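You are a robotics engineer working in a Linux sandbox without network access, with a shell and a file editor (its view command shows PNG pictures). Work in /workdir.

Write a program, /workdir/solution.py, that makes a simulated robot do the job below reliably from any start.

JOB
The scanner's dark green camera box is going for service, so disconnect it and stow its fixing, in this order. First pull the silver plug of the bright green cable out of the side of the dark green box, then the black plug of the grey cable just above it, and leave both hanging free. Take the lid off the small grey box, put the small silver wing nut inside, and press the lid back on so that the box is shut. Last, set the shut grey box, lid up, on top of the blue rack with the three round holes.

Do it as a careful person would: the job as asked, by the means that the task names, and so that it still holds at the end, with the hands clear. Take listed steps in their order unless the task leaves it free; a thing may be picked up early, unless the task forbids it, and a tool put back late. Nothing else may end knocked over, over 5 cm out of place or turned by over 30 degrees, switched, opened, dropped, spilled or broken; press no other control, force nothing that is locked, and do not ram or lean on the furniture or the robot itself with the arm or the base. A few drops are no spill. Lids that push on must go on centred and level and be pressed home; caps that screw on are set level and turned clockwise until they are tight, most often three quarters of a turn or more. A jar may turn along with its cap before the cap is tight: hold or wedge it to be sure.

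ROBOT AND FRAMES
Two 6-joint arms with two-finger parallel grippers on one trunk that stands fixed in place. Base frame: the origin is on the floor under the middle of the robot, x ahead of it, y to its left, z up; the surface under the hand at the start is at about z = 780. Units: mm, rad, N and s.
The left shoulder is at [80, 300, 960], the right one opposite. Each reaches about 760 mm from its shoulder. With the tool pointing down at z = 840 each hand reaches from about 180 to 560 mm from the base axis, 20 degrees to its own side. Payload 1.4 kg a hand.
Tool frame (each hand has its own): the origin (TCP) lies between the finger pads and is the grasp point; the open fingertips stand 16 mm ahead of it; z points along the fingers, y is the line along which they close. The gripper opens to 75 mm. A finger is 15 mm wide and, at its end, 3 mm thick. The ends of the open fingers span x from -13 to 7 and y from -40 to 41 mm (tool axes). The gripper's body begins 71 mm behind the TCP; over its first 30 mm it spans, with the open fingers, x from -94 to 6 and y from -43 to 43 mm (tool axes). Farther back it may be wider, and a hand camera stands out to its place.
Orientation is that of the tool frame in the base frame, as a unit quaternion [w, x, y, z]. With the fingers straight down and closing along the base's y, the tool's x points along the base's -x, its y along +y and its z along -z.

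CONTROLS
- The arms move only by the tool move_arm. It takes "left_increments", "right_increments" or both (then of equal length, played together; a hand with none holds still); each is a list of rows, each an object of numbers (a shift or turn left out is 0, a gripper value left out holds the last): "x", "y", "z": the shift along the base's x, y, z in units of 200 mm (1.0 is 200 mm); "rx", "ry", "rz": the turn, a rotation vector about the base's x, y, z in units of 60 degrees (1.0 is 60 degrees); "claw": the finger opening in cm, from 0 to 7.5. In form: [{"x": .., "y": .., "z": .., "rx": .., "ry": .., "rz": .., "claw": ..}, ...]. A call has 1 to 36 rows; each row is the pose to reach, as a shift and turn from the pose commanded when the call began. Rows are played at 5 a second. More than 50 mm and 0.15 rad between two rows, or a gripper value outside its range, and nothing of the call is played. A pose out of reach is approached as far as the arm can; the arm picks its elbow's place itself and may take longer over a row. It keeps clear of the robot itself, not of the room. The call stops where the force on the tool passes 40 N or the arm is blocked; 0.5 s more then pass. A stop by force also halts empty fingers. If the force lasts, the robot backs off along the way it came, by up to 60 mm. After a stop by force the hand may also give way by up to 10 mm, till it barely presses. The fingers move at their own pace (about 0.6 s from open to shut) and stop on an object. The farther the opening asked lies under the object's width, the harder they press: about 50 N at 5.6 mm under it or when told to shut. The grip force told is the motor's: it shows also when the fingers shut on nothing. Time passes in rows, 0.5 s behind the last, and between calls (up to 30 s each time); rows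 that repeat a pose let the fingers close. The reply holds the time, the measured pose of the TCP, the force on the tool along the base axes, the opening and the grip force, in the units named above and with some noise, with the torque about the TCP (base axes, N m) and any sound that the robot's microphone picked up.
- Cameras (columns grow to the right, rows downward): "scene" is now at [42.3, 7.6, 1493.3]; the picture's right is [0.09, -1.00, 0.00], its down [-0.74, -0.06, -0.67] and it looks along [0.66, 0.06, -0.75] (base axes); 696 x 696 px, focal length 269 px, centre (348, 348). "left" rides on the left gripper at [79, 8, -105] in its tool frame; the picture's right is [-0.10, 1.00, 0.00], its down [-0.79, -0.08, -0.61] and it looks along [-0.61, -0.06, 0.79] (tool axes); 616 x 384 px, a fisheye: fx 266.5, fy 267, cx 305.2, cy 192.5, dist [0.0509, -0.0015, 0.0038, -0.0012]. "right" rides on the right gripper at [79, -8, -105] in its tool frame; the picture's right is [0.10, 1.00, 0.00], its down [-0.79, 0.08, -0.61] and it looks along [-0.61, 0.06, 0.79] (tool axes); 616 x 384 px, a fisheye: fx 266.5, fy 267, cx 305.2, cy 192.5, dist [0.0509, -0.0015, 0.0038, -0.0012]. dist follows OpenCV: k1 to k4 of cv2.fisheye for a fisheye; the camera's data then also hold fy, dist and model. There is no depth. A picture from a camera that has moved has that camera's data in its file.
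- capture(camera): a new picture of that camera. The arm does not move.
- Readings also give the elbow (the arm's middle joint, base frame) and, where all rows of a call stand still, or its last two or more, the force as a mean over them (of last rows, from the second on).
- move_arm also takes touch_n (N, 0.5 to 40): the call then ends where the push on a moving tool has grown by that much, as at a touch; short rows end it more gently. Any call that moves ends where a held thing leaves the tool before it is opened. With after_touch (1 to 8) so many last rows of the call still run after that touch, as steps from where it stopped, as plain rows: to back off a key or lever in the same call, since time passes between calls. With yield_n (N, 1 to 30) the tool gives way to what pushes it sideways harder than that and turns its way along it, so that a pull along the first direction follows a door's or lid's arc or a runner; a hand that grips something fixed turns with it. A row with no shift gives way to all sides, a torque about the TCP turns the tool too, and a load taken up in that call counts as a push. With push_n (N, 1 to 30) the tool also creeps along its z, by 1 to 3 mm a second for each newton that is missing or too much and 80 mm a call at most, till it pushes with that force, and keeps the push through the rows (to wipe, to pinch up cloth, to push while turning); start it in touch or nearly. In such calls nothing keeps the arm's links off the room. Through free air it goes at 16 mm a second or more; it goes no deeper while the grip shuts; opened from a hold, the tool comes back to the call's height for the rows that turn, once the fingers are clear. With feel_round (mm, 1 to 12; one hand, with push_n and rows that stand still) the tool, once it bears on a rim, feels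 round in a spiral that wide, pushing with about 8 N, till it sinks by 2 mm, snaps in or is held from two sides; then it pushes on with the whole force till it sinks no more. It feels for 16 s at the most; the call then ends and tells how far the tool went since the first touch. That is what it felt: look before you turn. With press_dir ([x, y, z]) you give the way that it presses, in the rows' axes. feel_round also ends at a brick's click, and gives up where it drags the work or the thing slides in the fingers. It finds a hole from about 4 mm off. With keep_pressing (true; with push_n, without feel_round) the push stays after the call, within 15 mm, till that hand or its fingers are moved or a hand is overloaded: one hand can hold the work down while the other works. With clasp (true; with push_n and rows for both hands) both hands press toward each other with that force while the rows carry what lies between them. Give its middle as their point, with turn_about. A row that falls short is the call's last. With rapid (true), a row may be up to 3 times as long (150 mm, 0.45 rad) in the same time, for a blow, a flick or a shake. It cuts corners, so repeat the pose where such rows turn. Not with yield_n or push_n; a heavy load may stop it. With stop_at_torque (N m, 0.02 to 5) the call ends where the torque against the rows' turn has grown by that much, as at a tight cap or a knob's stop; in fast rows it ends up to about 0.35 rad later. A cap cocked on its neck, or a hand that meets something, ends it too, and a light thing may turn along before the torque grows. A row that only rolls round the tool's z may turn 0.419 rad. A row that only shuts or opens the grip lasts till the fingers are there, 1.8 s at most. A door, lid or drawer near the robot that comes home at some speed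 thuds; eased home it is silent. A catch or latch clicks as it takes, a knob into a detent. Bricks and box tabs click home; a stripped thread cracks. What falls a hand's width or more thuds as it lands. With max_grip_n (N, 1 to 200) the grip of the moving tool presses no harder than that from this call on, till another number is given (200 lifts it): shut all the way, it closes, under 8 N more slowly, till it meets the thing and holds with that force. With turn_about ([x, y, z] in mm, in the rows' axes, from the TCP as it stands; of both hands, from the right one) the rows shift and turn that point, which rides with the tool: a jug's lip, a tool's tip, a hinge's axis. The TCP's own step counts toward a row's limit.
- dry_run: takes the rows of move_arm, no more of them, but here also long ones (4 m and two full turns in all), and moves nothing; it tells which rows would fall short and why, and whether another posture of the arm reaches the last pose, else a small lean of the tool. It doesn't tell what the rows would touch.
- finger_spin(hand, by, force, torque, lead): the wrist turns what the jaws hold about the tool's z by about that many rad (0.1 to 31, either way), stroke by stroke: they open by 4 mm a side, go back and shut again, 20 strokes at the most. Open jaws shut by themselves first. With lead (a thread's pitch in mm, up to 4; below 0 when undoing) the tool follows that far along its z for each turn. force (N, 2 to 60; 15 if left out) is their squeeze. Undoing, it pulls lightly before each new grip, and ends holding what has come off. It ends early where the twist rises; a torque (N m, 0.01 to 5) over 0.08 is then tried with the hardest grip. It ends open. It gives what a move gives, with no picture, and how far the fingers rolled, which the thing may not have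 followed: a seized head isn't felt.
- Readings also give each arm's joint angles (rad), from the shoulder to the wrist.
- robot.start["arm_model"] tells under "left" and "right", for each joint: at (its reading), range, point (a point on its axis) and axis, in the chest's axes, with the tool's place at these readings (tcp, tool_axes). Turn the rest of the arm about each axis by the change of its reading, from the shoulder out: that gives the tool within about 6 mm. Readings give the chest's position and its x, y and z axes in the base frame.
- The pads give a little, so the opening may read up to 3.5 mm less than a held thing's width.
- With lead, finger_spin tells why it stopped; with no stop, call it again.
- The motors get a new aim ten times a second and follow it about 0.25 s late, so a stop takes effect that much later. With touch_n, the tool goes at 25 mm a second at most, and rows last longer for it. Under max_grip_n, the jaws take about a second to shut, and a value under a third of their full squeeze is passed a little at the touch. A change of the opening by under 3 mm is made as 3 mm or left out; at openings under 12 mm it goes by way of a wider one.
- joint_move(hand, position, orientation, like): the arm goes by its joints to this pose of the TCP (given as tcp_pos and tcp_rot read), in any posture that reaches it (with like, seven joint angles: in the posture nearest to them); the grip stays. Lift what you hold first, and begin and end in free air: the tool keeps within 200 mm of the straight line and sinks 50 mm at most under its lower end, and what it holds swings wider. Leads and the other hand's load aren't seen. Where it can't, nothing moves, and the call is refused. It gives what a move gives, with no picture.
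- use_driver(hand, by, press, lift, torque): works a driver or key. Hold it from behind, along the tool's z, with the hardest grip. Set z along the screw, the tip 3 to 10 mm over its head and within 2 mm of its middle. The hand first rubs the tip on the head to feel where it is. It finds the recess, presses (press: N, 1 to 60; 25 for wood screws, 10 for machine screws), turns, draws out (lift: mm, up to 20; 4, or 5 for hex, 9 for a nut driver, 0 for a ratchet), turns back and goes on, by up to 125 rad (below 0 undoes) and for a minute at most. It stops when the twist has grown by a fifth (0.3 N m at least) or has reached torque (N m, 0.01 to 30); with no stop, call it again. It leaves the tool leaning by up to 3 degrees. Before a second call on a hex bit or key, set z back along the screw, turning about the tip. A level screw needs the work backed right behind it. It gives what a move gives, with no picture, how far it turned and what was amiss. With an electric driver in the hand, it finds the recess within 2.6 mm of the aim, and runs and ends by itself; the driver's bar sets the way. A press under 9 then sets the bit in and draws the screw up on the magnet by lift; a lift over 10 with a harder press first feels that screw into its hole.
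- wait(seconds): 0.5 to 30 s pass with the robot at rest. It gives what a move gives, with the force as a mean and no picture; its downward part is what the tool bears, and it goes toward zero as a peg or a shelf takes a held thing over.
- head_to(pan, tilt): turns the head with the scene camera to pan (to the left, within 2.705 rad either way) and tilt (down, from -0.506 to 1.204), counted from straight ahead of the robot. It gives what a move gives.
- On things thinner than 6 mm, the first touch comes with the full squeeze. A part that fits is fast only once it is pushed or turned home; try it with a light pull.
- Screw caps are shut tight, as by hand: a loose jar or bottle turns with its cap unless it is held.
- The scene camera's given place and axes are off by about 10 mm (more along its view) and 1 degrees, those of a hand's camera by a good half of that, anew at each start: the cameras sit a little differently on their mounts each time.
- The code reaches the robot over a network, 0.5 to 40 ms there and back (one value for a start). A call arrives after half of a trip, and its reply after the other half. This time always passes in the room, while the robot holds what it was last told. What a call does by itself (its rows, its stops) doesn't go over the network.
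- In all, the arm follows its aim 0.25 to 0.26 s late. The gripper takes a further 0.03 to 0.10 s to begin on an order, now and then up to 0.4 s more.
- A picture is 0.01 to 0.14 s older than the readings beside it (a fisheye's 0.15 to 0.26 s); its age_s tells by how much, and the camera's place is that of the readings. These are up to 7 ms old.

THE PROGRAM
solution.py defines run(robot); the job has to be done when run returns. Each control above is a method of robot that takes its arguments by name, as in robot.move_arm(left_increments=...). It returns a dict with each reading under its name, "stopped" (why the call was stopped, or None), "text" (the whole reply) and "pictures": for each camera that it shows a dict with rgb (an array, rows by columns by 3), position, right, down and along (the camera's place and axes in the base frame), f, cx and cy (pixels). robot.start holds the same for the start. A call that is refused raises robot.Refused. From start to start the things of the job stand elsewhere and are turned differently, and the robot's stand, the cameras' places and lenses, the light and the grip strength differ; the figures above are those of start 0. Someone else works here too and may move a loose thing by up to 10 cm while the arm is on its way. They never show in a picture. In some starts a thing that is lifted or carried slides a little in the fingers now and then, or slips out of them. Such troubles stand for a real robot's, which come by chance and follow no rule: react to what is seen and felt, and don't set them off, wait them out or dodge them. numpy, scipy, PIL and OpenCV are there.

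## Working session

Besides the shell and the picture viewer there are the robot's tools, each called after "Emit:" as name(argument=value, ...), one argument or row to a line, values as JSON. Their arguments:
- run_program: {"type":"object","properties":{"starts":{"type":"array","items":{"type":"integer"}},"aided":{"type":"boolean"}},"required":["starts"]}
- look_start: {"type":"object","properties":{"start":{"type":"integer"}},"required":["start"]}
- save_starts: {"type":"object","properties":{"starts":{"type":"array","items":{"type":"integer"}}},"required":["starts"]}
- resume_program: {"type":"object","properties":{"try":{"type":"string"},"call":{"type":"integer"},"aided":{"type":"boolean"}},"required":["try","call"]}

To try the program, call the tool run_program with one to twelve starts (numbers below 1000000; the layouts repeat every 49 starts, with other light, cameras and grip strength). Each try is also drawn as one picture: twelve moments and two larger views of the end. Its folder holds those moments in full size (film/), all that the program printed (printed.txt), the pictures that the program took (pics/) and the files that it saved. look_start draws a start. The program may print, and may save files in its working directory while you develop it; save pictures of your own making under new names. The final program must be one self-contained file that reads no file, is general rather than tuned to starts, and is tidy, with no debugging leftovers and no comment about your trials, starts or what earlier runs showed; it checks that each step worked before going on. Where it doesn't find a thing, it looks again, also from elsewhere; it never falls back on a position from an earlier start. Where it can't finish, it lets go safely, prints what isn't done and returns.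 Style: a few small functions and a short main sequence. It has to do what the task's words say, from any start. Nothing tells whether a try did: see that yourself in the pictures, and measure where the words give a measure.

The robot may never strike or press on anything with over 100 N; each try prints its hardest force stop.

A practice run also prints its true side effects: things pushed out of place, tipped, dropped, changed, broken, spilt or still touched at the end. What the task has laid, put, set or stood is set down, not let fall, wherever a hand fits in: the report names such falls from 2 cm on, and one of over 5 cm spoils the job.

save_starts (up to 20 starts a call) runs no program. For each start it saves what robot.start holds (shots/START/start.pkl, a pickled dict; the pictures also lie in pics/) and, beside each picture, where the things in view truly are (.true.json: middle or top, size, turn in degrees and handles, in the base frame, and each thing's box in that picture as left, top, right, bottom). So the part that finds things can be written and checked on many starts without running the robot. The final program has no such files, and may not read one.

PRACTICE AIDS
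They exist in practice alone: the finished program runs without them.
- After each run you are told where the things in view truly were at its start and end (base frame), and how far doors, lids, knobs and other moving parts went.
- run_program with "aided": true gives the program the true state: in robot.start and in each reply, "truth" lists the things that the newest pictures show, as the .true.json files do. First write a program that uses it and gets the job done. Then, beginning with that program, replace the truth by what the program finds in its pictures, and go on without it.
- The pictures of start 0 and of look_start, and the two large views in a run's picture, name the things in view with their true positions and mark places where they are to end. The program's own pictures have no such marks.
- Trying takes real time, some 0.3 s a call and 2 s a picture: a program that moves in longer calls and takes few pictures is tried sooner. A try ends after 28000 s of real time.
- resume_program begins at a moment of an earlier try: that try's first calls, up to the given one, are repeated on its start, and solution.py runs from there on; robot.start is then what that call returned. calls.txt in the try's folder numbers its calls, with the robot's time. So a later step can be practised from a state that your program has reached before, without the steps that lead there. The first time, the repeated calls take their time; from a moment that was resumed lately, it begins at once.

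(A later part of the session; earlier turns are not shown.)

```bash
cd /workdir && cat src/a_base.py src/b_arm.py src/c_vision.py
```

```text
"""Unplugs the scanner's camera box, shuts the wing nut in the grey box and sets that on the rack.

Lengths are in mm, forces in N and angles in degrees (joint angles in rad). Poses are 4 x 4
matrices in the base frame.
"""
import itertools
from contextlib import suppress

import cv2
import numpy as np
from numpy.linalg import inv, norm
from scipy.ndimage import map_coordinates
from scipy.optimize import least_squares
from scipy.spatial import cKDTree
from scipy.spatial.transform import Rotation

UP = np.array([0.0, 0.0, 1.0])
SHOULDER = np.array([80.0, 300.0])
TABLE = 780.0


class Failed(Exception):
    """A step did not have its effect."""


# ---------------------------------------------------------------- geometry

def turn(x=0.0, y=0.0, z=0.0):
    return cv2.Rodrigues(np.radians([x, y, z]).astype(float))[0]


def frame(position=(0, 0, 0), rotation=np.eye(3)):
    pose = np.eye(4)
    pose[:3, 3], pose[:3, :3] = position, rotation
    return pose


def place(pose, points):
    return np.asarray(points, float) @ pose[:3, :3].T + pose[:3, 3]


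def shifted(pose, shift):
    return frame(shift) @ pose


def raised(pose, height):
    return shifted(pose, UP * height)


def unit(vectors):
    return vectors / (norm(vectors, axis=-1, keepdims=True) + 1e-12)


def bearing(vector):
    return np.degrees(np.arctan2(vector[1], vector[0]))


def upright(pose, level):
    return frame([*pose[:2, 3], level], turn(z=bearing(pose[:3, 0])))


def change(start, end):
    """Shift and rotation vector from one pose to another."""
    twist = np.degrees(cv2.Rodrigues(end[:3, :3] @ start[:3, :3].T)[0][:, 0])
    return end[:3, 3] - start[:3, 3], twist


def pointing(yaw, lean, roll=0.0):
    """Tool orientation: lean 0 points down, lean 90 points level along yaw."""
    return turn(z=yaw) @ turn(y=180 - lean) @ turn(z=roll)


def block(x, y, z, radius=0):
    """Corner points of a block given by its three ranges; its upright edges may be rounded."""
    arc = [radius * (1 - turn(z=angle)[:2, 0]) for angle in np.arange(0, 91, 22.5)]
    return np.array([[x[i] + (1 - 2 * i) * inset[0], y[j] + (1 - 2 * j) * inset[1], level]
                     for i, j, inset, level in itertools.product((0, 1), (0, 1), arc, z)])


def lattice(*ranges, step=12):
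    """Points that fill a block."""
    return np.array(list(itertools.product(*(np.linspace(a, b, int(np.ceil((b - a) / step)) + 1) for a, b in ranges))))


# ---------------------------------------------------------------- arms

class Arm:
    JOINTS = [0, 1, 3, 4, 5, 6]
    FRICTION = np.array([0.003, 0.010, 0.007, 0.006, 0.005, 0.003])   # rad a joint trails its aim
    STIFFNESS = np.array([80, 80, 80, 10, 10, 10]) * 1000.0           # N mm per rad
    LONGEST = 529                                                     # from the shoulder to the wrist

    def __init__(self, robot, side, errors):
        self.robot, self.side, self.errors = robot, side, errors
        model, chest = robot.start["arm_model"][side], np.array(robot.start["chest position"])
        self.rest, self.limits, points, axes = (
            np.array(model[key])[self.JOINTS] for key in ("at", "range", "point", "axis"))
        self.points, self.axes = points + chest, unit(axes)
        self.home = frame(model["tcp"] + chest, Rotation.from_matrix(np.transpose(model["tool_axes"])).as_matrix())
        self.wrist = place(inv(self.home), self.points[3])
        self.heading, self.reply, self.heard = np.zeros(6), robot.start, ""
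        self.forget()
        self.aim, self.wanted = self.told, self.angles

    def forget(self, doubt=12):
        """Drops what was learnt of the tool's true place, but for the error that most sightings have in common."""
        self.sag, self.doubt = np.zeros(6), doubt
        self.assume(np.median(self.errors, 0), np.zeros(6))

    def assume(self, offset, bias):
        self.offset, self.bias = offset, bias
        self.read(self.reply)

    def read(self, reply):
        angles = np.array(reply[self.side + "_joint angles"])[self.JOINTS]
        self.told, self.angles = self.forward(angles)[0], angles + self.bias
        self.pose = shifted(self.forward(self.angles)[0], self.offset)
        self.width, self.reply = reply[self.side + "_grip_width"], reply
        self.heard += str(reply.get("heard", ""))

    def correct(self, truly):
        """Takes in where the tool truly is; an error in its orientation is put down to the wrist's joints."""
        for _ in range(3):
            shift, twist = change(self.pose, truly)
            wrist = np.linalg.solve(self.forward(self.angles)[1][3:, 3:], np.radians(twist))
            self.assume(self.offset + shift, self.bias + np.r_[0, 0, 0, wrist])

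    def forward(self, angles):
        """Tool pose and Jacobian at the given joint angles."""
        link, points, axes = np.eye(4), [], []
        for point, axis, angle in zip(self.points, self.axes, np.degrees(angles - self.rest)):
            points.append(place(link, point))
            axes.append(link[:3, :3] @ axis)
            rotation = turn(*axis * angle)
            link = link @ frame(point - rotation @ point, rotation)
        pose = link @ self.home
        return pose, np.hstack([np.cross(axes, pose[:3, 3] - points), axes]).T

    def solve(self, goal, slack=1.0):
        """Joint angles for a tool pose, or None if it is out of reach by more than the slack."""
        angles, scale = self.rest.copy(), np.repeat([1 / 300, 1], 3)
        angles[0] = np.radians(self.yaw_to(goal[:3, 3])) * self.axes[0, 2]
        for _ in range(25):
            pose, jacobian = self.forward(angles)
            shift, twist = change(pose, goal)
            error, jacobian = np.r_[shift - self.offset, np.radians(twist)] * scale, jacobian * scale[:, None]
            if norm(error) < 3e-4:
                return angles
            step = np.linalg.solve(jacobian.T @ jacobian + 1e-3 * np.eye(6), jacobian.T @ error)
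            angles = np.clip(angles + step * min(1, 0.5 / abs(step).max()), *(self.limits + [0.02, -0.02]).T)
        return angles if 300 * norm(error) < slack else None

    def stretch(self, pose):
        return norm(place(pose, self.wrist) - self.offset - [*self.points[0, :2], self.points[1, 2]])

    def strain(self, pose):
        """A cost that grows as the arm is stretched or cramped and as the wrist is bent aside."""
        stretch, aside = self.stretch(pose), np.cross(UP, self.outward(pose)) @ pose[:3, [0, 2]]
        if stretch > self.LONGEST:
            return np.inf
        spare = max(min(self.LONGEST + 5 - stretch, stretch - 170), 2)
        return 100 / spare + max(stretch - 495, 0) / 3 + 5 * aside @ aside

    def reaches(self, pose):
        """Whether the arm gets to a pose with its elbow bent and the hand clear of its shoulder and of the stand."""
        points = place(pose, OPEN_HAND) - self.offset
        at_shoulder = norm(points[:, :2] - self.points[0, :2], axis=1).min() <= 100
        at_stand = (points[:, [0, 2]] < [195, 835]).all(1).any()
        return not (at_shoulder or at_stand) and self.stretch(pose) < self.LONGEST and self.solve(pose) is not None

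    def at_ease(self, pose):
        """Whether the wrist's joints are well away from their stops at a pose."""
        angles = self.solve(pose)
        return angles is not None and abs(self.limits.T - angles)[:, 3:].min() > 0.35

    def within_reach(self, pose):
        """The pose, moved toward or away from the shoulder, and at worst turned, as far as the arm demands."""
        ways = itertools.product(range(-300, 200, 5), (0, 15, -15, 30, -30))
        for distance, angle in sorted(ways, key=lambda way: abs(way[0]) + 8 * abs(way[1])):
            eased = frame(pose[:3, 3] + self.outward(pose) * distance, turn(z=angle) @ pose[:3, :3])
            if self.reaches(eased):
                return eased
        raise Failed(f"a pose is out of the {self.side} arm's reach")

    def outward(self, pose):
        return turn(z=self.yaw_to(pose[:3, 3]))[:, 0]

    def distance_to(self, pose):
        return norm(pose[:2, 3] - self.points[0, :2])

    def yaw(self):
        return np.degrees(self.angles[0]) * self.axes[0, 2]

    def yaw_to(self, point):
        return bearing(point[:2] - self.points[0, :2])

    def swung(self, yaw):
        """The motion of turning the whole arm about its shoulder."""
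        return frame(self.points[0], turn(z=yaw)) @ frame(-self.points[0])

    def between(self, start, end, part):
        """The pose at a part of the way from one to another, on an arc round the shoulder."""
        swing = self.yaw_to(end[:3, 3]) - self.yaw_to(start[:3, 3])
        shift, twist = change(start, self.swung(-swing) @ end)
        return self.swung(swing * part) @ frame(start[:3, 3] + shift * part, turn(*twist * part) @ start[:3, :3])

    def command(self, angles):
        return self.forward(angles - self.bias + self.heading * self.FRICTION + self.sag)[0]

    def aim_for(self, goal, force=(0, 0, 0), at=None):
        """The command that brings the tool to a pose against friction and exerts a force there or at a point."""
        excess = max(self.stretch(goal) - self.LONGEST - 3, 0)
        angles = self.solve(shifted(goal, -self.outward(goal) * excess), 12)
        if angles is None or excess > 12:
            raise Failed(f"a pose is out of the {self.side} arm's reach")
        torque = np.zeros(3) if at is None else np.cross(at - goal[:3, 3], force)
        self.wanted = angles + self.forward(angles)[1].T @ np.r_[force, torque] / self.STIFFNESS
        to_go = self.wanted - self.angles
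        self.heading = np.where(abs(to_go) > 0.0015, np.sign(to_go), self.heading)
        return self.command(self.wanted)

    def move(self, goal, step=40, force=(0, 0, 0)):
        play({self: self.aim_for(goal, force)}, step)

    def reach(self, goal, step=40, within=3.0):
        """Goes to a pose in free air and corrects until the readings agree with it."""
        for _ in range(5):
            self.move(goal, step)
            self.sag = np.clip(self.sag + 0.5 * (self.wanted - self.angles), -0.04, 0.04)
            shift, twist = change(self.pose, goal)
            if max(norm(shift), norm(twist)) < within:
                return

    def lower(self, goal):
        """Comes straight down to a pose, aiming a little beyond it so as to touch."""
        self.reach(raised(goal, 10), 8, 1.5)
        self.move(raised(goal, -5), 4)

    def fold(self, yaw):
        """Draws the hand in above the table and turns the arm to a yaw."""
        folded = frame([*self.points[0, :2] + [290, 0], 1000], pointing(0, 30))
        for angle in (self.yaw_to(self.told[:3, 3]), yaw):
            self.move(shifted(self.swung(angle) @ folded, self.offset))

    def grip(self, opening):
        play({self: self.aim}, claw=opening / 10)
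        return self.width


def increment(start, end, **claw):
    """The row of move_arm that leads from one pose to another."""
    amounts = np.concatenate(change(start, end)) / np.repeat([200, 60], 3)
    return dict(zip(("x", "y", "z", "rx", "ry", "rz"), amounts.tolist()), **claw)


def play(aims, step=40, **claw):
    """Moves one or both arms to new aims, by about a step in each row."""
    paces = [change(arm.between(arm.aim, aim, part), arm.between(arm.aim, aim, part + 0.1))
             for arm, aim in aims.items() for part in (0, 0.9)]
    count = int(10 * max(max(norm(shift) / step, norm(twist) / min(7, step / 2)) for shift, twist in paces)) + 1
    ways = {arm: [arm.between(arm.aim, aim, row / count) for row in range(1, count + 1)] for arm, aim in aims.items()}
    for first in range(0, count, 36):
        rows = {arm.side + "_increments": [increment(arm.aim, pose, **claw) for pose in way[first:first + 36]]
                for arm, way in ways.items()}
        reply = next(iter(aims)).robot.move_arm(**rows)
        short, missed = any("out of reach" in key for key in reply), 0
        for arm, way in ways.items():
            arm.read(reply)
            last = way[:first + 36][-1]
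            arm.aim = arm.told if reply["stopped"] else arm.command(arm.angles) if short else last
            missed = max(missed, norm(change(arm.aim, last)[0]))
        if reply["stopped"] or missed > 20:
            raise Failed(f"a move ended early: {reply['stopped'] or 'it fell short'}")


# ---------------------------------------------------------------- pictures

class View:
    """A picture with its camera."""

    def __init__(self, picture, pose=None):
        axes = np.column_stack([picture[key] for key in ("right", "down", "along")])
        self.pose = frame(picture["position"], Rotation.from_matrix(axes).as_matrix()) if pose is None else pose
        self.focal = np.array([picture["f"], picture.get("fy", picture["f"])])
        self.centre = np.array([picture["cx"], picture["cy"]])
        self.angles = np.linspace(0, 1.5, 1500)
        self.radii = (self.angles * np.polyval([*picture["dist"][::-1], 1], self.angles ** 2)
                      if "dist" in picture else np.tan(self.angles))
        self.rgb = np.asarray(picture["rgb"], np.float32)
        smooth = cv2.GaussianBlur(self.rgb, (0, 0), 0.8) + 5
        grey = smooth.mean(2)
        cast = np.median((smooth / grey[..., None])[grey > np.median(grey)], 0)
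        red, green, blue = (smooth / cast).transpose(2, 0, 1)
        self.channels = {"tone": grey / (np.median(grey) + 15), "green": 3 * (green - red) / (green + red)}
        self.colours = {"green": (green > 1.15 * red) & (blue < 1.25 * green),
                        "blue": (green > 1.3 * red) & (blue > 1.3 * green) & (blue - green < 3.5 * (green - red)),
                        "red": red > 1.5 * green}

    def without(self, *bodies):
        """Blanks the pixels that some convex bodies cover, so that they carry no edges."""
        for channel in self.channels.values():
            channel[filled(channel.shape, map(self.project, bodies), 2)] = np.nan
        return self

    def project(self, points):
        local = place(inv(self.pose), points)
        aside = np.hypot(local[..., 0], local[..., 1]) + 1e-9
        radius = np.interp(np.arctan2(aside, local[..., 2]), self.angles, self.radii)
        return local[..., :2] * (radius / aside)[..., None] * self.focal + self.centre

    def rays(self, pixels):
        flat = (np.asarray(pixels, float) - self.centre) / self.focal
        angle = np.interp(norm(flat, axis=-1, keepdims=True), self.radii, self.angles)
        return np.concatenate([unit(flat) * np.sin(angle), np.cos(angle)], -1) @ self.pose[:3, :3].T

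    def hit(self, pixels, level):
        """Where the rays of the pixels meet a level plane."""
        rays, eye = self.rays(pixels), self.pose[:3, 3]
        return eye + rays * (level - eye[2]) / rays[..., 2:]

    def drawn(self, edges):
        """Pixels and inward normals of edge pieces."""
        ends = self.project(edges)
        along = unit(ends[..., 1, :] - ends[..., 0, :])
        return ends[..., 0, :], along[..., ::-1] * [1, -1]

    def contrast(self, channel, pixels, across):
        return sample(self.channels[channel], pixels + across) - sample(self.channels[channel], pixels - across)


def sample(image, pixels):
    return map_coordinates(image, [pixels[..., 1], pixels[..., 0]], order=1, cval=np.nan)


def filled(size, pixel_sets, margin=0):
    """Mask of the convex hulls of some sets of pixels."""
    mask = np.zeros(size, np.uint8)
    for pixels in pixel_sets:
        cv2.fillConvexPoly(mask, cv2.convexHull(np.round(pixels).astype(np.int32)), 1)
    return cv2.dilate(mask, np.ones((2 * margin + 1,) * 2)) > 0


def solid(mask):
    """The mask without its thin parts."""
    return cv2.morphologyEx(np.uint8(mask), cv2.MORPH_OPEN, np.ones((5, 5)))


def labelled(mask):
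    return cv2.connectedComponents(np.uint8(mask), connectivity=4)[1]


def blobs(mask, least):
    """Pixels of each patch of the mask with at least so many, largest first."""
    _, labels, stats, _ = cv2.connectedComponentsWithStats(np.uint8(mask))
    ranked = 1 + np.argsort(-stats[1:, cv2.CC_STAT_AREA])
    return [np.argwhere(labels == label)[:, ::-1] for label in ranked if stats[label, cv2.CC_STAT_AREA] >= least]


def pieces(corners, spacing):
    """Short edge pieces spread evenly along a chain of corners."""
    length = np.r_[0, np.cumsum(norm(np.diff(corners, axis=0), axis=1))]
    marks = np.arange(spacing / 2, length[-1] - 0.1, spacing)[:, None] + [0, 0.1]
    return np.stack([np.interp(marks, length, column) for column in np.transpose(corners)], -1)


class Shape:
    """Convex parts, front ones first, each brighter (1), darker (-1) or either (0) than what is around it."""

    def __init__(self, channel, spacing, *parts):
        self.channel, self.spacing, self.parts = channel, spacing, parts

    def edges(self, eye):
        side = unit(np.cross(eye, [0.3, 0.9, 0.1]))
        axes = np.column_stack([side, np.cross(side, unit(eye)), -unit(eye)])

        def flat(points):
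            local = (points - eye) @ axes
            return np.float32(local[:, :2] / local[:, 2:] * norm(eye))

        edges, signs, fronts = [], [], []
        for points, sign in self.parts:
            rim = points[cv2.convexHull(flat(points), clockwise=True, returnPoints=False)[:, 0]]
            part = pieces(np.vstack([rim, rim[:1]]), self.spacing)
            for piece, spot in zip(part, flat(part[:, 0]).tolist()):
                if all(cv2.pointPolygonTest(front, spot, True) < -1 for front in fronts):
                    edges.append(piece)
                    signs.append(sign)
            fronts.append(flat(rim))
        return np.array(edges), np.array(signs)


class Outline:
    """Open chains of corners with the dark side on their left."""
    channel = "tone"

    def __init__(self, chains):
        self.pieces = np.concatenate([pieces(chain, 2) for chain in chains])

    def edges(self, eye):
        return self.pieces, np.ones(len(self.pieces))


def nudged(pose, offset):
    return pose @ frame(offset[:3], turn(*offset[3:]))


def signed(contrast, signs):
    return np.nan_to_num(np.where(signs, contrast * signs, abs(contrast)))


def search(view, shape, guess, spread, random):
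    """Offset from the guess at which the shape's outline has most contrast, by narrowing random search."""
    offsets, leader = random.normal(size=(1200, 6)) * spread, np.zeros(6)
    for width in (6, 5, 4, 3, 3, 2, 2, 1.5, 1.5):
        edges, signs = shape.edges(place(inv(nudged(guess, leader)), view.pose[:3, 3]))
        rotations = Rotation.from_rotvec(offsets[:, 3:], degrees=True).as_matrix()
        moved = edges[::2] @ rotations.transpose(0, 2, 1)[:, None] + offsets[:, None, None, :3]
        pixels, inward = view.drawn(place(guess, moved))
        contrast = signed(view.contrast(shape.channel, pixels, inward * width), signs[::2])
        score = np.tanh(contrast / 0.15).mean(1) - 0.002 * ((offsets / spread) ** 2).sum(1)
        elite = offsets[np.argsort(-score)[:30]]
        leader = elite[0]
        offsets = np.vstack([elite, np.repeat(elite[:15], 20, 0) + random.multivariate_normal(
            np.zeros(6), np.cov(elite.T) / 3, 300)])
    return leader


def refine(view, shape, guess, spread, offset):
    """Draws a shape's outline onto the edges next to it."""
    for span in (4, 3, 2):
        edges, signs = shape.edges(place(inv(nudged(guess, offset)), view.pose[:3, 3]))
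        pixels, inward = view.drawn(place(nudged(guess, offset), edges))
        steps = np.arange(-span, span + 0.1, 0.25)[:, None]
        raw = view.contrast(shape.channel, pixels + steps[..., None] * inward, inward)
        contrast = signed(raw, signs)
        peaks = contrast[1:-1] * (contrast[1:-1] >= np.maximum(contrast[2:], contrast[:-2]))
        nearest = np.argmax(peaks * np.exp(-0.5 * (steps[1:-1] / span) ** 2), 0)
        weight = np.clip(peaks[nearest, np.arange(len(edges))] / 0.04 - 0.5, 0, 1)
        targets = pixels + steps[1:-1][nearest] * inward

        def misses(offset):
            return ((view.project(place(nudged(guess, offset), edges[:, 0])) - targets) * inward).sum(1)

        offset = least_squares(lambda x: np.r_[weight * np.arctan(misses(x) * 3 / span), x / spread],
                               offset, x_scale=spread, max_nfev=15).x
    matched = (abs(misses(offset)) < 1) & (weight > 0)
    return nudged(guess, offset), matched.sum() / max(np.isfinite(raw).all(0).sum(), len(edges) / 2)


def fit(view, shape, guess, spread, searches=4):
    """Pose of a shape near a guess, and the share of its visible outline that lies on edges."""
    spread, random = np.array(spread, float), np.random.default_rng(0)
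    fits = [refine(view, shape, guess, spread, np.zeros(6))]
    for turning in 0.93 ** np.arange(searches):
        if best(fits)[1] < 0.8:
            offset = search(view, shape, guess, spread * np.repeat([1, turning], 3), random)
            fits.append(refine(view, shape, guess, spread, offset))
    return best(fits)


def best(fits):
    return max(fits, key=lambda found: found[1], default=(None, 0.0))
```

```bash
cd /workdir && cat src/d_shapes.py src/e_hand.py src/f_table.py
```

```text
# ---------------------------------------------------------------- what the things look like

class Thing:
    """A thing: the level of its frame on the table, the room it takes up, its outline from near and
    from afar, and the share of that outline that has to be seen."""

    def __init__(self, name, level, bulk, shape=None, distant=None, proof=0.48):
        self.name, self.level, self.bulk = name, level, np.vstack(bulk)
        self.length, self.shape, self.distant, self.proof = np.ptp(self.bulk[:, 0]), shape, distant or shape, proof


def slab(x, y, z, radius=0):
    """A part of the scanner's head, which is tipped back on its stand."""
    return block(x, z, y, radius)[:, [0, 2, 1]] @ HEAD_TIP.T


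def disc(x, radius):
    return block((x - radius, x + radius), (-radius, radius), (0, 0), radius)


def rim(margin):
    return block((-55 - margin, 55 + margin), (-37.5 - margin, 37.5 + margin), (0, 0), 8 + margin / 4)


# The scanner's frame sits in the silver plug, with x into the socket and z up.
HEAD_TIP = turn(y=1) @ turn(x=-11)
SCANNER = Shape("green", 6,
                (slab((58, 138), (-36.5, -36.5), (-67, 103), 7), -1),
                (np.vstack([slab((39, 233), (-31.5, 34), (-91, 126), 13), slab((44, 228), (-36.5, 34), (-86, 121), 8),
                            slab((263, 263), (-31.5, 34), (-51, 86))]), 1))
# Its head, its cables, its neck and its post.
SCANNER_BULK = np.vstack([lattice((20, 265), (-37, 170), (-91, 130), step=20) @ HEAD_TIP.T,
                          lattice((-50, 10), (20, 120), (-50, 60), step=20),
                          lattice((30, 245), (20, 190), (-200, -91), step=20),
                          lattice((85, 190), (60, 170), (-446, -200), step=20)])
# Where each plug is gripped, and the way from there to where its short cable lets it hang clear of the sockets.
PLUGS = {"silver": (HEAD_TIP @ [-2, 0, 0], [-16, 20, -35]), "black": (HEAD_TIP @ [4, 0, 43], [-17, 40, -25])}

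# The frames of the box and of its lid sit in the middle of the rim, with x along the handle.
RIM = TABLE + 45
PLATE = block((-57, 57), (-39.5, 39.5), (2.5, 2.5))
HANDLE = block((-4, 4), (5.3, 19.7), (-24.2, 24.2), 1.5)[:, [2, 0, 1]]
WALLS = block((-55, 55), (-37.5, 37.5), (-44.5, 0), 8)
LID = Thing("lid", TABLE, [HANDLE[::5], lattice((-57, 57), (-40, 40), (0, 0))],
            Shape("tone", 3, (HANDLE, 0), (PLATE, 1)), Shape("tone", 3, (PLATE, 1)), proof=0.6)
SHUT_BOX = Thing("box", RIM, [LID.bulk, lattice((-55, 55), (-38, 38), (-45, -12))],
                 *(Shape("tone", 3, *lid.parts, (WALLS, 0)) for lid in (LID.shape, LID.distant)))
HELD_BOX = Thing("held box", RIM, [SHUT_BOX.bulk], SHUT_BOX.distant, proof=0.62)
SIDES = np.array([[55, 38, 0], [-55, 38, 0], [-55, -38, 0]])
OPEN_BOX = Thing("open box", RIM, [pieces(SIDES * side, 6)[:, 0] - UP * z for z in range(0, 45, 8) for side in (1, -1)],
                 *(Shape("tone", 3, (rim(inner), -1), (rim(outer), 1), (WALLS * [1, 1, 1.04], 0))
                   for inner, outer in ((-2.5, 0), (-4, 1))))
NUT = Thing("wing nut", TABLE, [lattice((-19, 19), (-6, 6), (0, 19))])

# The rack's frame sits in the middle of its top plate; the webs between the holes can bear the box.
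SHELF = 46
HOLES = [(disc(x, 54), -1) for x in (-122, 0, 122)]
EARS = [lattice((x, x + 8), (-45, 45), (0, 55)) for x in (-190, 182)]
RACK = Thing("rack", TABLE + SHELF, [lattice((-190, 190), (-67, 67), (-SHELF, 0)), *EARS],
             Shape("green", 6, *HOLES, (block((-189.5, 189.5), (-67, 67), (-1, 0)), 1)), proof=0.35)
WEBS = (-61, 61)

# Outlines of the left hand's open fingers as its camera sees them, in the tool frame.
FINGERS = (np.array([[7.1, -61.7, -61.1], [7.8, -61, -55.2], [7.6, -55.9, -42.6], [7.6, -44.3, -15],
                     [7.3, -39.2, 12.3], [7.7, -36.6, 11.9], [2.6, -37.1, 13.3], [-4, -36.9, 12.6],
                     [-18.8, -37.2, -4], [-40.5, -38.7, -28.6]]),
           np.array([[-46.3, 39.3, -32.5], [-18.4, 37.3, -1.2], [-4.8, 37.2, 13.4], [4.7, 37.4, 15],
                     [7.7, 37.9, 11.9], [7.5, 39.3, 11.9], [6.9, 45, -14.9], [6.6, 60.1, -52.8], [6.8, 60.1, -68.3]]))

# The gripper's body, the wrist and the camera.
PALM = np.vstack([lattice((-94, 6), (-60, 60), (-100, -71), step=30),
                  lattice((-90, 0), (-40, 40), (-275, -125), step=40),
                  lattice((-130, -130), (-35, 35), (-275, -165), step=25),
                  lattice((64, 94), (-23, 23), (-120, -90), step=25)])


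def gripper(opening=75):
    """The room that a hand takes up."""
    outlines = [pieces(finger - [0, np.sign(finger[0, 1]) * (75 - opening) / 2, 0], 8)[:, 0] for finger in FINGERS]
    return np.vstack([PALM, *outlines])


OPEN_HAND = gripper()


# ---------------------------------------------------------------- hands

class Hand(Arm):
    """An arm with its load and its camera, whose place on the gripper is found from the open fingers in its picture."""

    def __init__(self, robot, side, errors):
        super().__init__(robot, side, errors)
        self.sign = 1 if side == "left" else -1
        self.fingers = [finger[::self.sign] * [1, self.sign, 1] for finger in FINGERS]
        self.load, self.held = None, np.eye(4)
        picture = robot.start["pictures"][side]
        self.mount = inv(self.pose) @ View(picture).pose
        self.camera, self.certainty = self.mount, 0.0
        self.calibrate(picture)

    def calibrate(self, picture):
        fingers, certainty = fit(View(picture, self.mount), Outline(self.fingers), np.eye(4), (5, 5, 5, 0.5, 0.5, 0.5))
        if certainty > self.certainty:
            self.camera, self.certainty = inv(fingers) @ self.mount, certainty

    def look(self):
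        """A new view, in which the fingers are blanked."""
        self.read(self.robot.wait(seconds=0.5))
        picture = self.robot.capture(camera=self.side)["pictures"][self.side]
        if self.width > 74.5 and self.certainty < 0.9:
            self.calibrate(picture)
        fingers = [finger - [0, np.sign(finger[0, 1]) * (75 - self.width) / 2, 0] for finger in self.fingers]
        return View(picture, self.pose @ self.camera).without(*(place(self.pose, finger) for finger in fingers))

    def match(self, view, shape, pose, doubt, enough):
        """Fits a shape near a pose; until the fit is good enough, also as if the wrist were bent off its reading."""
        wrist, fits = self.pose @ frame(self.wrist), []
        for bend in sorted(itertools.product((0, doubt / 2, -doubt / 2), repeat=2), key=norm):
            if best(fits)[1] < enough:
                guess = wrist @ frame(rotation=turn(*bend)) @ inv(wrist) @ pose
                fits.append(fit(view, shape, guess, np.repeat([doubt, doubt / 3], 3), searches=4 if fits else 12))
        return best(fits)

    def sight(self, thing, pose):
        """Looks at a thing that should have the given pose, and learns from it where the hand truly is."""
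        view = self.look()
        seen, quality = self.match(view, thing.shape, pose, self.doubt, min(thing.proof + 0.22, 0.72))
        shift, twist = change(pose, seen)
        if quality < thing.proof or norm(shift) > 6 * self.doubt or norm(twist) > 1.2 * self.doubt:
            raise Failed(f"the {thing.name} is not where it was seen")
        self.correct(pose @ inv(seen) @ self.pose)
        self.errors.append(change(self.told, self.pose)[0])
        self.doubt, view.pose = 8, self.pose @ self.camera
        return view

    def close_on(self, thing, held, widths):
        if not widths[0] < self.grip(0) < widths[1]:
            raise Failed(f"the fingers missed the {thing.name}")
        self.load, self.held = thing, held

    def lift(self):
        self.move(self.within_reach(raised(self.pose, 25)), 10)

    def check_load(self):
        if self.width < 0.5:
            raise Failed(f"the {self.load.name} slipped from the fingers")

    def look_past_lid(self):
        """Sees how the lid lies in the fingers now; gives the view with the lid blanked."""
        view = self.look()
        self.check_load()
        seen, quality = fit(view, LID.shape, self.pose @ self.held, (3,) * 6)
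        if quality > 0.55:
            self.held = inv(self.pose) @ seen
        return view.without(place(self.pose @ self.held, block((-59, 59), (-41.5, 41.5), (-2, 3))))

    def spread(self, opening):
        """Opens the fingers; if they jam between the box's walls, they grip again and try a little higher."""
        self.grip(opening)
        for _ in range(3):
            if self.width < opening - 0.8:
                self.grip(0)
                self.reach(raised(self.pose, 5), 6, 2)
                self.grip(opening)

    def release(self, opening=75):
        """Eases off, opens the fingers and draws them out; near the table the hand then rises."""
        self.move(self.pose)
        self.spread(opening)
        self.load, back = None, self.pose @ frame([0, 0, -30])
        for pose in (back, raised(back, 40) if back[2, 3] < TABLE + 250 else back @ frame([0, 0, -30])):
            self.move(self.within_reach(pose), 12)


# ---------------------------------------------------------------- finding things

class Surface:
    """The table in a view: where it is bare, its outline, each pixel's tone against it, and what is pale on it."""

    def __init__(self, view, seeds):
        tone = np.log(np.nan_to_num(view.channels["tone"], nan=1e-3)).astype(np.float32)
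        grey = ~view.colours["blue"] & ~view.colours["red"] & np.isfinite(view.channels["tone"])
        even = grey & (cv2.morphologyEx(tone, cv2.MORPH_GRADIENT, np.ones((3, 3))) < 0.1)
        parts = labelled(cv2.erode(np.uint8(even), np.ones((3, 3))))
        votes = np.bincount(map_coordinates(parts, view.project(seeds).T[::-1], order=0), minlength=2)
        main = parts == 1 + np.argmax(votes[1:])
        shade = (np.bincount(parts.ravel(), tone.ravel()) / np.bincount(parts.ravel()))[parts] - tone[main].mean()
        alike = (parts > 0) & (-0.45 < shade) & (shade < 0.25)
        joined = labelled(alike | cv2.dilate(solid(view.colours["blue"]), np.ones((17, 17))))   # across the rack
        self.view, self.bare = view, alike & (joined == joined[main][0])
        self.whole = filled(self.bare.shape, [np.argwhere(self.bare)[:, ::-1]])
        self.tone = tone - cv2.blur(tone * self.bare, (91, 91)) / (cv2.blur(np.float32(self.bare), (91, 91)) + 1e-6)
        self.pale = self.whole & grey & (self.tone > 0.22)

    def beside(self, poses):
        """Mask of the table without the things that have been found."""
        things = [self.view.project(place(pose, thing.bulk)) for thing, pose in poses.items()]
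        return self.whole & ~filled(self.whole.shape, things, 3)

    def guesses(self, thing, found):
        mask = self.view.colours["blue"] if thing is RACK else self.pale
        for patch in blobs(cv2.morphologyEx(np.uint8(mask), cv2.MORPH_CLOSE, np.ones((3, 3))), 100):
            level = standing(thing, frame(self.view.hit(patch.mean(0), thing.level + SHELF)), found)[2, 3]
            guess, size = footprint(self.view.hit(patch, level))
            if 0.5 < size / thing.length < 2.5 and in_range(thing, guess):
                spare = (size - thing.length) / 2 * (size > 1.6 * thing.length)   # two things may form one patch
                for angle, x in itertools.product((0, 90, 45, 135) if spare else (0, 90), sorted({-spare, spare})):
                    yield guess @ frame([x, 0, 0], turn(z=angle))

    def plausible(self, thing, pose):
        """Whether the thing would be in range at this pose and has its colour there."""
        mask = self.pale if thing in (LID, SHUT_BOX) else ~self.view.colours["red"]
        top = place(pose, lattice((-48, 48), (-30, 30), (2, 2), step=6))
        return in_range(thing, pose) and self.at(mask, top).mean() > 0.8

    def locate(self, things, known):
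        """Poses of all the things, or None; each is first sought where it is known to have been."""
        found = {}
        for thing in things:
            fits, spread = [], thing.length / 10
            last = [standing(thing, known[thing], found)] if thing in known else []
            for guess in itertools.chain(last, self.guesses(thing, found)):
                pose, quality = fit(self.view, thing.distant, guess, (spread, spread, 1, 0.5, 0.5, 10))
                if self.plausible(thing, pose) and (LID not in found or norm(change(pose, found[LID])[0][:2]) > 70):
                    fits.append((pose, quality))
                if best(fits)[1] > 0.8:
                    break
            pose, quality = best(fits)
            if quality < thing.proof + 0.1:
                return None
            found[thing] = standing(thing, pose, found)
        return found

    def patches(self, mask):
        """Pixels, tones, pose and length of each patch of a mask."""
        return [(patch, sample(self.tone, patch), *footprint(self.view.hit(patch, TABLE + 8)))
                for patch in blobs(mask, 20)]

    def clutter(self, found):
        """Points over the large things that are on the table besides those found."""
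        patches = self.patches(solid(self.beside(found) & ~self.bare))
        large = [patch[::7] for patch, tones, _, size in patches if np.ptp(tones) > 0.4 and size > 80]
        layers = [self.view.hit(patch, TABLE) + UP * height for patch in large for height in (0, 25, 50, 70)]
        return np.vstack([np.empty((0, 3)), *layers])

    def specks(self, found, least=20):
        """Poses of the small things with bare table round them that may be the nut, the darkest first."""
        beside, large = self.beside(found), np.zeros(self.bare.shape, np.uint8)
        for patch, _, _, size in self.patches(beside & (abs(self.tone) > 0.2)):
            large[patch[:, 1], patch[:, 0]] = size > 70
        rest = self.patches(solid(beside & ~self.bare & (cv2.dilate(large, np.ones((5, 5))) == 0)))
        return [upright(pose, TABLE) for _, tones, pose, size in sorted(rest, key=lambda patch: patch[1].min())
                if np.ptp(tones) > 0.3 and (tones.min() < -0.1 or size > 38) and least < size < 80
                and np.mean(self.at(self.bare, place(pose, disc(0, 40)))) > 0.4]

    def at(self, mask, points):
        return sample(np.float32(mask), self.view.project(points)) > 0.5

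    def hidden(self, box):
        """Places behind the shut box where the nut could lie unseen."""
        points = self.view.hit(self.view.project(place(box, lattice((-60, 60), (-45, 45), (3, 3)))), TABLE)
        return [frame(point) for point in points if (abs(place(inv(box), point))[:2] > [60, 45]).any()]

    def spots(self):
        """Places on the table, well away from its edges."""
        points = lattice((150, 750), (-700, 700), (TABLE, TABLE), step=25)
        around = points + [[80 * turn(z=angle)[:, 0]] for angle in range(0, 360, 45)]
        return points[self.at(self.whole, around).all(0)]


def in_range(thing, pose):
    """Whether some part of the thing is near enough to a shoulder to be handled."""
    return norm([pose[0, 3], abs(pose[1, 3])] - SHOULDER) < 680 + thing.length / 2


def standing(thing, pose, found):
    """The pose set upright on what is under it: the rack or the table."""
    on_rack = RACK in found and (abs(place(inv(found[RACK]), pose[:3, 3]))[:2] < RACK.bulk.max(0)[:2]).all()
    return upright(pose, thing.level + SHELF * on_rack)


def footprint(points):
    """Pose and length of the least rectangle round level points."""
    middle, sides, angle = cv2.minAreaRect(np.float32(points[:, :2]))
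    return frame([*middle, points[0, 2]], turn(z=angle + 90 * (sides[1] > sides[0]))), max(sides)


def find_scanner(view):
    for patch in blobs(view.colours["green"], 1500):
        ray = view.rays(patch.mean(0))
        distance = np.sqrt(27000 / len(patch)) * view.focal[0] / (ray @ view.pose[:3, 2]) ** 1.5
        middles = [frame(view.pose[:3, 3] + ray * distance, turn(z=bearing(ray) - angle)) for angle in (20, 45, 70)]
        guesses = [middle @ frame([-125, 5, -35]) for middle in middles]
        pose, quality = best(fit(view, SCANNER, guess, (20, 20, 15, 0.5, 0.5, 8)) for guess in guesses)
        if quality > 0.55:
            return pose
    return None


def rack_moved(view, rack):
    """Whether blue shows next to the rack's place, however much of it an arm hides."""
    inner, outer = (filled(view.rgb.shape[:2], [view.project(place(rack, RACK.bulk))], margin) for margin in (2, 30))
    return (view.colours["blue"] & outer & ~inner).sum() > 70


def glint(view, box):
    """How much the plainest small bright spot stands out on what is seen of the open box's floor."""
    tone = np.log(cv2.GaussianBlur(view.rgb.mean(2), (0, 0), 1) + 10)
    mouth, floor = (filled(tone.shape, [view.project(place(box, ring))]) for ring in (rim(-8), rim(-7) - 40 * UP))
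    spots = cv2.morphologyEx(tone, cv2.MORPH_TOPHAT, np.ones((9, 9)))
    return spots[mouth & floor & np.isfinite(view.channels["tone"])].max(initial=0)


def find_bore(view, near, span):
    """Pose of an upright nut near a point, by its dark bore and the wings on either side, and how plain the bore is."""
    light = np.log(cv2.GaussianBlur(view.rgb, (0, 0), 1) + 10) + 0 * view.channels["tone"][..., None]

    def at(points, colour):
        return sample(light[..., colour], view.project(points))

    def wings(yaw):
        return np.nan_to_num(abs([-0.5, 1, -0.5] @ at(bore + strips @ turn(z=yaw).T, 1))).mean()

    points = lattice((-span, span), (-span, span), (9, 9), step=1) + near
    ring = [turn(z=angle)[:, 0] for angle in range(0, 360, 45)]
    rises = np.nan_to_num([at(points + 5 * out, 2) - at(points + 1.5 * out, 2) for out in ring])
    scores = np.sort(rises, 0)[:3].mean(0) * (unit(view.pose[:3, 3] - points)[:, 2] > 0.4)
    bore = points[np.argmax(scores)]
    strips = np.array([[[side * (8 + step), y, 2.3 + 0.9 * step] for step in range(9) for side in (1, -1)]
                       for y in (-2.4, 0, 2.4)])
    return frame(bore - 9 * UP, turn(z=max(range(0, 180, 4), key=wings))), scores.max()


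def find_nut(view, near, span):
    """Pose of the nut near a point, with its wings along x, or None; it is known by its size or by a plain bore."""
    pose, score = find_bore(view, near, span)
    specks = Surface(view, lattice((-60, 60), (-60, 60), (0, 0)) + near).specks({}, least=27)
    if score > (0.3 if any(norm(change(speck, pose)[0]) < 15 for speck in specks) else 0.55):
        return pose
    return next((speck for speck in specks if norm(speck[:3, 3] - near) < span + 10), None)
```

```bash
cd /workdir && cat src/g_scene.py src/h_moves.py src/i_plugs.py src/k_run.py
```

```text
# ---------------------------------------------------------------- the scene

class Scene:
    """The robot and what it knows of the things round it, in the frame of its head camera."""

    def __init__(self, robot):
        errors = [np.zeros(3)]   # how far a hand was from its reading, each time that it sighted a thing
        self.robot, self.hands = robot, [Hand(robot, side, errors) for side in ("left", "right")]
        self.scanner, self.poses, self.specks = None, {}, []
        self.clutter = self.spots = np.empty((0, 3))
        self.loose = set()   # the plugs, the lid and the nut, once they have been taken from their places

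    def nearest(self, pose):
        return min(self.hands, key=lambda hand: hand.distance_to(pose))

    def other(self, hand):
        return self.hands[hand is self.hands[0]]

    def box(self):
        return self.poses.get(SHUT_BOX, self.poses.get(OPEN_BOX))

    def ahead(self):
        """The direction that runs across the table, away from the robot."""
        return bearing(self.scanner[:3, 0]) + 30

    def apron(self):
        """Points of the table in front of the scanner."""
        below_plugs = frame([*self.scanner[:2, 3], TABLE], turn(z=self.ahead()))
        return place(below_plugs, lattice((-280, -100), (-350, 0), (0, 0)))

    def look(self, pan, tilt=0.85):
        self.robot.head_to(pan=float(np.radians(pan)), tilt=tilt)
        self.robot.wait(seconds=0.5)
        return View(self.robot.capture(camera="scene")["pictures"]["scene"])

    def parked(self, hand):
        return abs(hand.yaw() - self.ahead() - 85 * hand.sign) < 5

    def park(self, *hands):
        for hand in hands or self.hands:
            if not self.parked(hand):
                hand.fold(self.ahead() + 85 * hand.sign)
            if hand.width < 74.5:
                hand.grip(75)

    def surfaces(self):
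        """The table as the head sees it past the parked arms, then as each hand sees it."""
        self.park()
        for pan in (0, -15):
            yield Surface(self.look(self.ahead() + pan), self.apron())
        for hand in self.hands:
            hand.fold(hand.yaw_to(self.apron().mean(0)) + 15 * hand.sign)
            view = hand.look()
            self.park(hand)
            yield Surface(view, self.apron())

    def take_in(self, surface):
        """Notes where everything is, if the rack, the box and its lid are all to be seen."""
        opened = LID in self.loose and surface.locate((RACK, LID, OPEN_BOX), self.poses)
        found = opened or surface.locate((RACK, SHUT_BOX), self.poses)
        if found:
            self.poses, self.spots, self.clutter = found, surface.spots(), surface.clutter(found)
            apron = cKDTree(self.apron())
            self.specks = [speck for speck in surface.specks(found)
                           if in_range(NUT, speck) and apron.query(speck[:3, 3])[0] < 230]
            if SHUT_BOX in found and not any(norm(change(self.box(), speck)[0]) < 300 for speck in self.specks):
                self.specks += surface.hidden(self.box())
        return bool(found)

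    def survey(self):
        if not any(self.take_in(surface) for surface in self.surfaces()):
            raise Failed("the box, its lid or the rack is not to be seen")

    def room(self, *ignored):
        things = [place(pose, thing.bulk) for thing, pose in self.poses.items() if thing not in ignored]
        specks = [place(speck, NUT.bulk * [1, 3, 1]) for speck in self.specks if NUT not in ignored]
        return Room(np.vstack([place(self.scanner, SCANNER_BULK), self.clutter, *things, *specks]))


class Room(cKDTree):
    """Points of all that is in the way."""

    def crowding(self, pose, bulk):
        """A cost that grows as something comes close."""
        return 400 / (1 + self.query(place(pose, bulk), distance_upper_bound=80)[0].min(initial=80))

    def cheapest(self, plans, opening=75):
        """Picks among plans: each has a cost of its own, the (hand, pose) pairs it needs, and what to return."""
        bulk, lowest, choice = gripper(opening), np.inf, None
        for cost, stances, result in sorted(plans, key=lambda plan: plan[0]):
            for hand, pose in stances:
                cost += hand.strain(pose) + self.crowding(pose, bulk) if cost < lowest else 0
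            if cost < lowest and all(hand.reaches(raised(pose, up)) for hand, pose in stances for up in (10, 0)):
                lowest, choice = cost, result
        if choice is None:
            raise Failed("it is out of reach")
        return choice


# ---------------------------------------------------------------- handling

def handle(yaw, lean):
    """The tool's pose on the lid's handle: at its ends for yaw 90 or 270, across it for 0 or 180."""
    return frame([0, 0, 13], pointing(yaw, lean)) @ frame([0, 0, -8.5])


def travel(scene, hand, goal):
    """Takes a hand and its load to a pose, rising and drawing in as far as it must to pass the things on the way."""
    if scene.parked(hand):
        hand.fold(hand.yaw_to(goal[:3, 3]))
    room, goal = scene.room(hand.load), hand.within_reach(goal)
    bulk = np.vstack([gripper(hand.width), place(hand.held, hand.load.bulk)]) if hand.load else gripper(hand.width)

    def route(rise, inward):
        level = max(hand.pose[2, 3], goal[2, 3]) + rise
        start, end = (hand.within_reach(raised(pose, level - pose[2, 3] if hand.load else rise))
                      for pose in (hand.pose, goal))
        detour = [hand.within_reach(shifted(pose, -inward * hand.outward(pose))) for pose in (start, end) if inward]
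        stops = [start, *detour, end]
        way = [hand.between(*leg, part) for leg in zip(stops, stops[1:]) for part in np.linspace(0, 1, 20)]
        return rise / 3 + inward / 12 + max(room.crowding(pose, bulk) for pose in way), stops

    routes = [route(rise, inward) for rise in range(0, 130, 15) for inward in (0, 70)]
    for pose in min(routes, key=lambda costed: costed[0])[1]:
        hand.move(pose, 20 if hand.load else 40)
    hand.reach(goal, 20)


def take(scene, hand, thing, yaw, lean):
    """Grips the lid's handle."""
    pose = scene.poses[thing]
    travel(scene, hand, raised(pose @ handle(yaw, min(lean, 30)), 60))
    hand.sight(thing, pose)
    hand.reach(hand.within_reach(raised(pose @ handle(yaw, min(lean, 40)), 30)), 20)
    hand.sight(thing, pose)
    hand.reach(raised(pose @ handle(yaw, lean), 20), 20)
    hand.reach(pose @ handle(yaw, lean), 8)
    hand.close_on(thing, inv(hand.pose) @ pose, (44, 54) if yaw % 180 else (3, 14))


def stands_open(scene, hand):
    """Holds the lid above the box's place and looks whether the box stands there, open, or has come along."""
    box = scene.box()
    hand.reach(hand.within_reach(raised(box @ inv(hand.held), 35)), 12)
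    seen, quality = fit(hand.look_past_lid(), OPEN_BOX.shape, box, (10, 10, 4, 0.05, 0.05, 5))
    if quality > (0.5 if LID in scene.loose else 0.7):
        box = upright(seen, RIM)
        hand.correct(box @ inv(seen) @ hand.pose)
        hand.load, scene.poses = LID, {RACK: scene.poses[RACK], OPEN_BOX: box, LID: scene.poses.get(LID, box)}
        scene.loose.add(LID)
        return True
    return False


def set_down(scene, hand, pose):
    """Carries the load to a pose and lowers it until it bears."""
    travel(scene, hand, raised(pose @ inv(hand.held), 25))
    hand.check_load()
    hand.lower(pose @ inv(hand.held))
    scene.poses[hand.load] = pose


def let_go(scene):
    """After a mishap: empty hands draw back, and what is still held is put back where it was."""
    for hand in sorted(scene.hands, key=lambda hand: bool(hand.load)):
        if hand.load and hand.grip(0) > 0.5:
            set_down(scene, hand, scene.poses[hand.load])
        if not scene.parked(hand):
            hand.release(min(hand.width + 25, 75))
        hand.forget()
        scene.park(hand)


def let_go_here(scene):
    """As let_go, but a load is set down right below the hand."""
    for hand in scene.hands:
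        if hand.load:
            scene.poses[hand.load] = standing(hand.load, hand.pose @ hand.held, scene.poses)
    let_go(scene)


# ---------------------------------------------------------------- the plugs

def see_scanner(scene):
    others = (scene.look(pan, 0.6) for pan in (0, 45, -45))
    views = itertools.chain([View(scene.robot.start["pictures"]["scene"])], others)
    scene.scanner = next((pose for pose in map(find_scanner, views) if pose is not None), None)
    if scene.scanner is None:
        raise Failed("the camera box is not to be seen")


def reach_plug(hand, scanner, spot, slack):
    """Brings the open fingers round a plug; gives the scanner's pose as the hand has seen it."""
    def stretch(pose):
        return max(515, hand.stretch(scanner @ pose), hand.stretch(scanner @ shifted(pose, slack)))

    grasps = [frame(spot, turn(x=tip) @ pointing(yaw, 90, -90)) for tip in (-11, 0, 12) for yaw in (48, 60)]
    grasp = min(grasps, key=stretch)
    if hand.pose[2, 3] < 1100:
        hand.fold(hand.yaw_to(place(scanner, [-10, -125, 0])))
    for standoff, doubt in (([-10, -125, 0], 12), ([-32, -36, 7], 5)):
        hand.reach(scanner @ shifted(grasp, standoff))
        scanner, quality = hand.match(hand.look(), SCANNER, scanner, doubt, 0.6)
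        if quality < 0.45:
            raise Failed("the hand does not see the camera box")
    hand.grip(38)
    hand.reach(scanner @ grasp, 10)
    return scanner


def draw_plug(hand, scanner, slack):
    """Pulls the gripped plug straight out, harder and harder; it is free if it can then be carried aside."""
    start, out = hand.pose, -scanner[:3, 0]
    for pull in range(0, 28, 3):
        hand.move(shifted(start, out * 18), 4, out * pull)
        if change(start, hand.pose)[0] @ out > 12:
            hand.move(hand.within_reach(shifted(start, scanner[:3, :3] @ slack)), 10)
            return hand.width > 10 and norm(np.cross(change(start, hand.pose)[0], out)) > 12
    return False


def unplug(scene, name):
    """Takes a plug from its socket and lets it go where its cable hangs slack."""
    hand, (spot, slack) = scene.nearest(scene.scanner), PLUGS[name]
    scanner = reach_plug(hand, scene.scanner, spot, slack)
    freed = name in scene.loose
    if hand.grip(0) > 10:
        scene.loose.add(name)
        freed = draw_plug(hand, scanner, slack)
    hand.release(38)
    if not freed:
        raise Failed("the plug did not come out")


# ---------------------------------------------------------------- the job

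TRIES = 8
STEPS = [("find the camera box", see_scanner),
         ("pull the silver plug", lambda scene: unplug(scene, "silver")),
         ("pull the black plug", lambda scene: unplug(scene, "black")),
         ("take the lid off the box", open_box),
         ("put the wing nut in the box", stow_nut),
         ("press the lid on", shut_box),
         ("set the box on the rack", shelve_box)]


def attempt(scene, what, step):
    try:
        step(scene)
        return True
    except (Failed, scene.robot.Refused) as trouble:
        print(f"Could not {what}: {trouble}")
        return False


def persist(scene, what, step):
    """Tries a step until it has worked, with the hands emptied and drawn back after each failure."""
    for _ in range(TRIES):
        if attempt(scene, what, step):
            return True
        ways = (let_go, let_go, let_go_here)
        if scene.scanner is not None and not any(attempt(scene, "let go", way) for way in ways):
            break
    return False


def run(robot):
    scene = Scene(robot)
    for done, (what, step) in enumerate(STEPS):
        if not persist(scene, what, step):
            print("Not done:", "; ".join(what for what, _ in STEPS[done:]))
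            return
    print("The job is done.")
```

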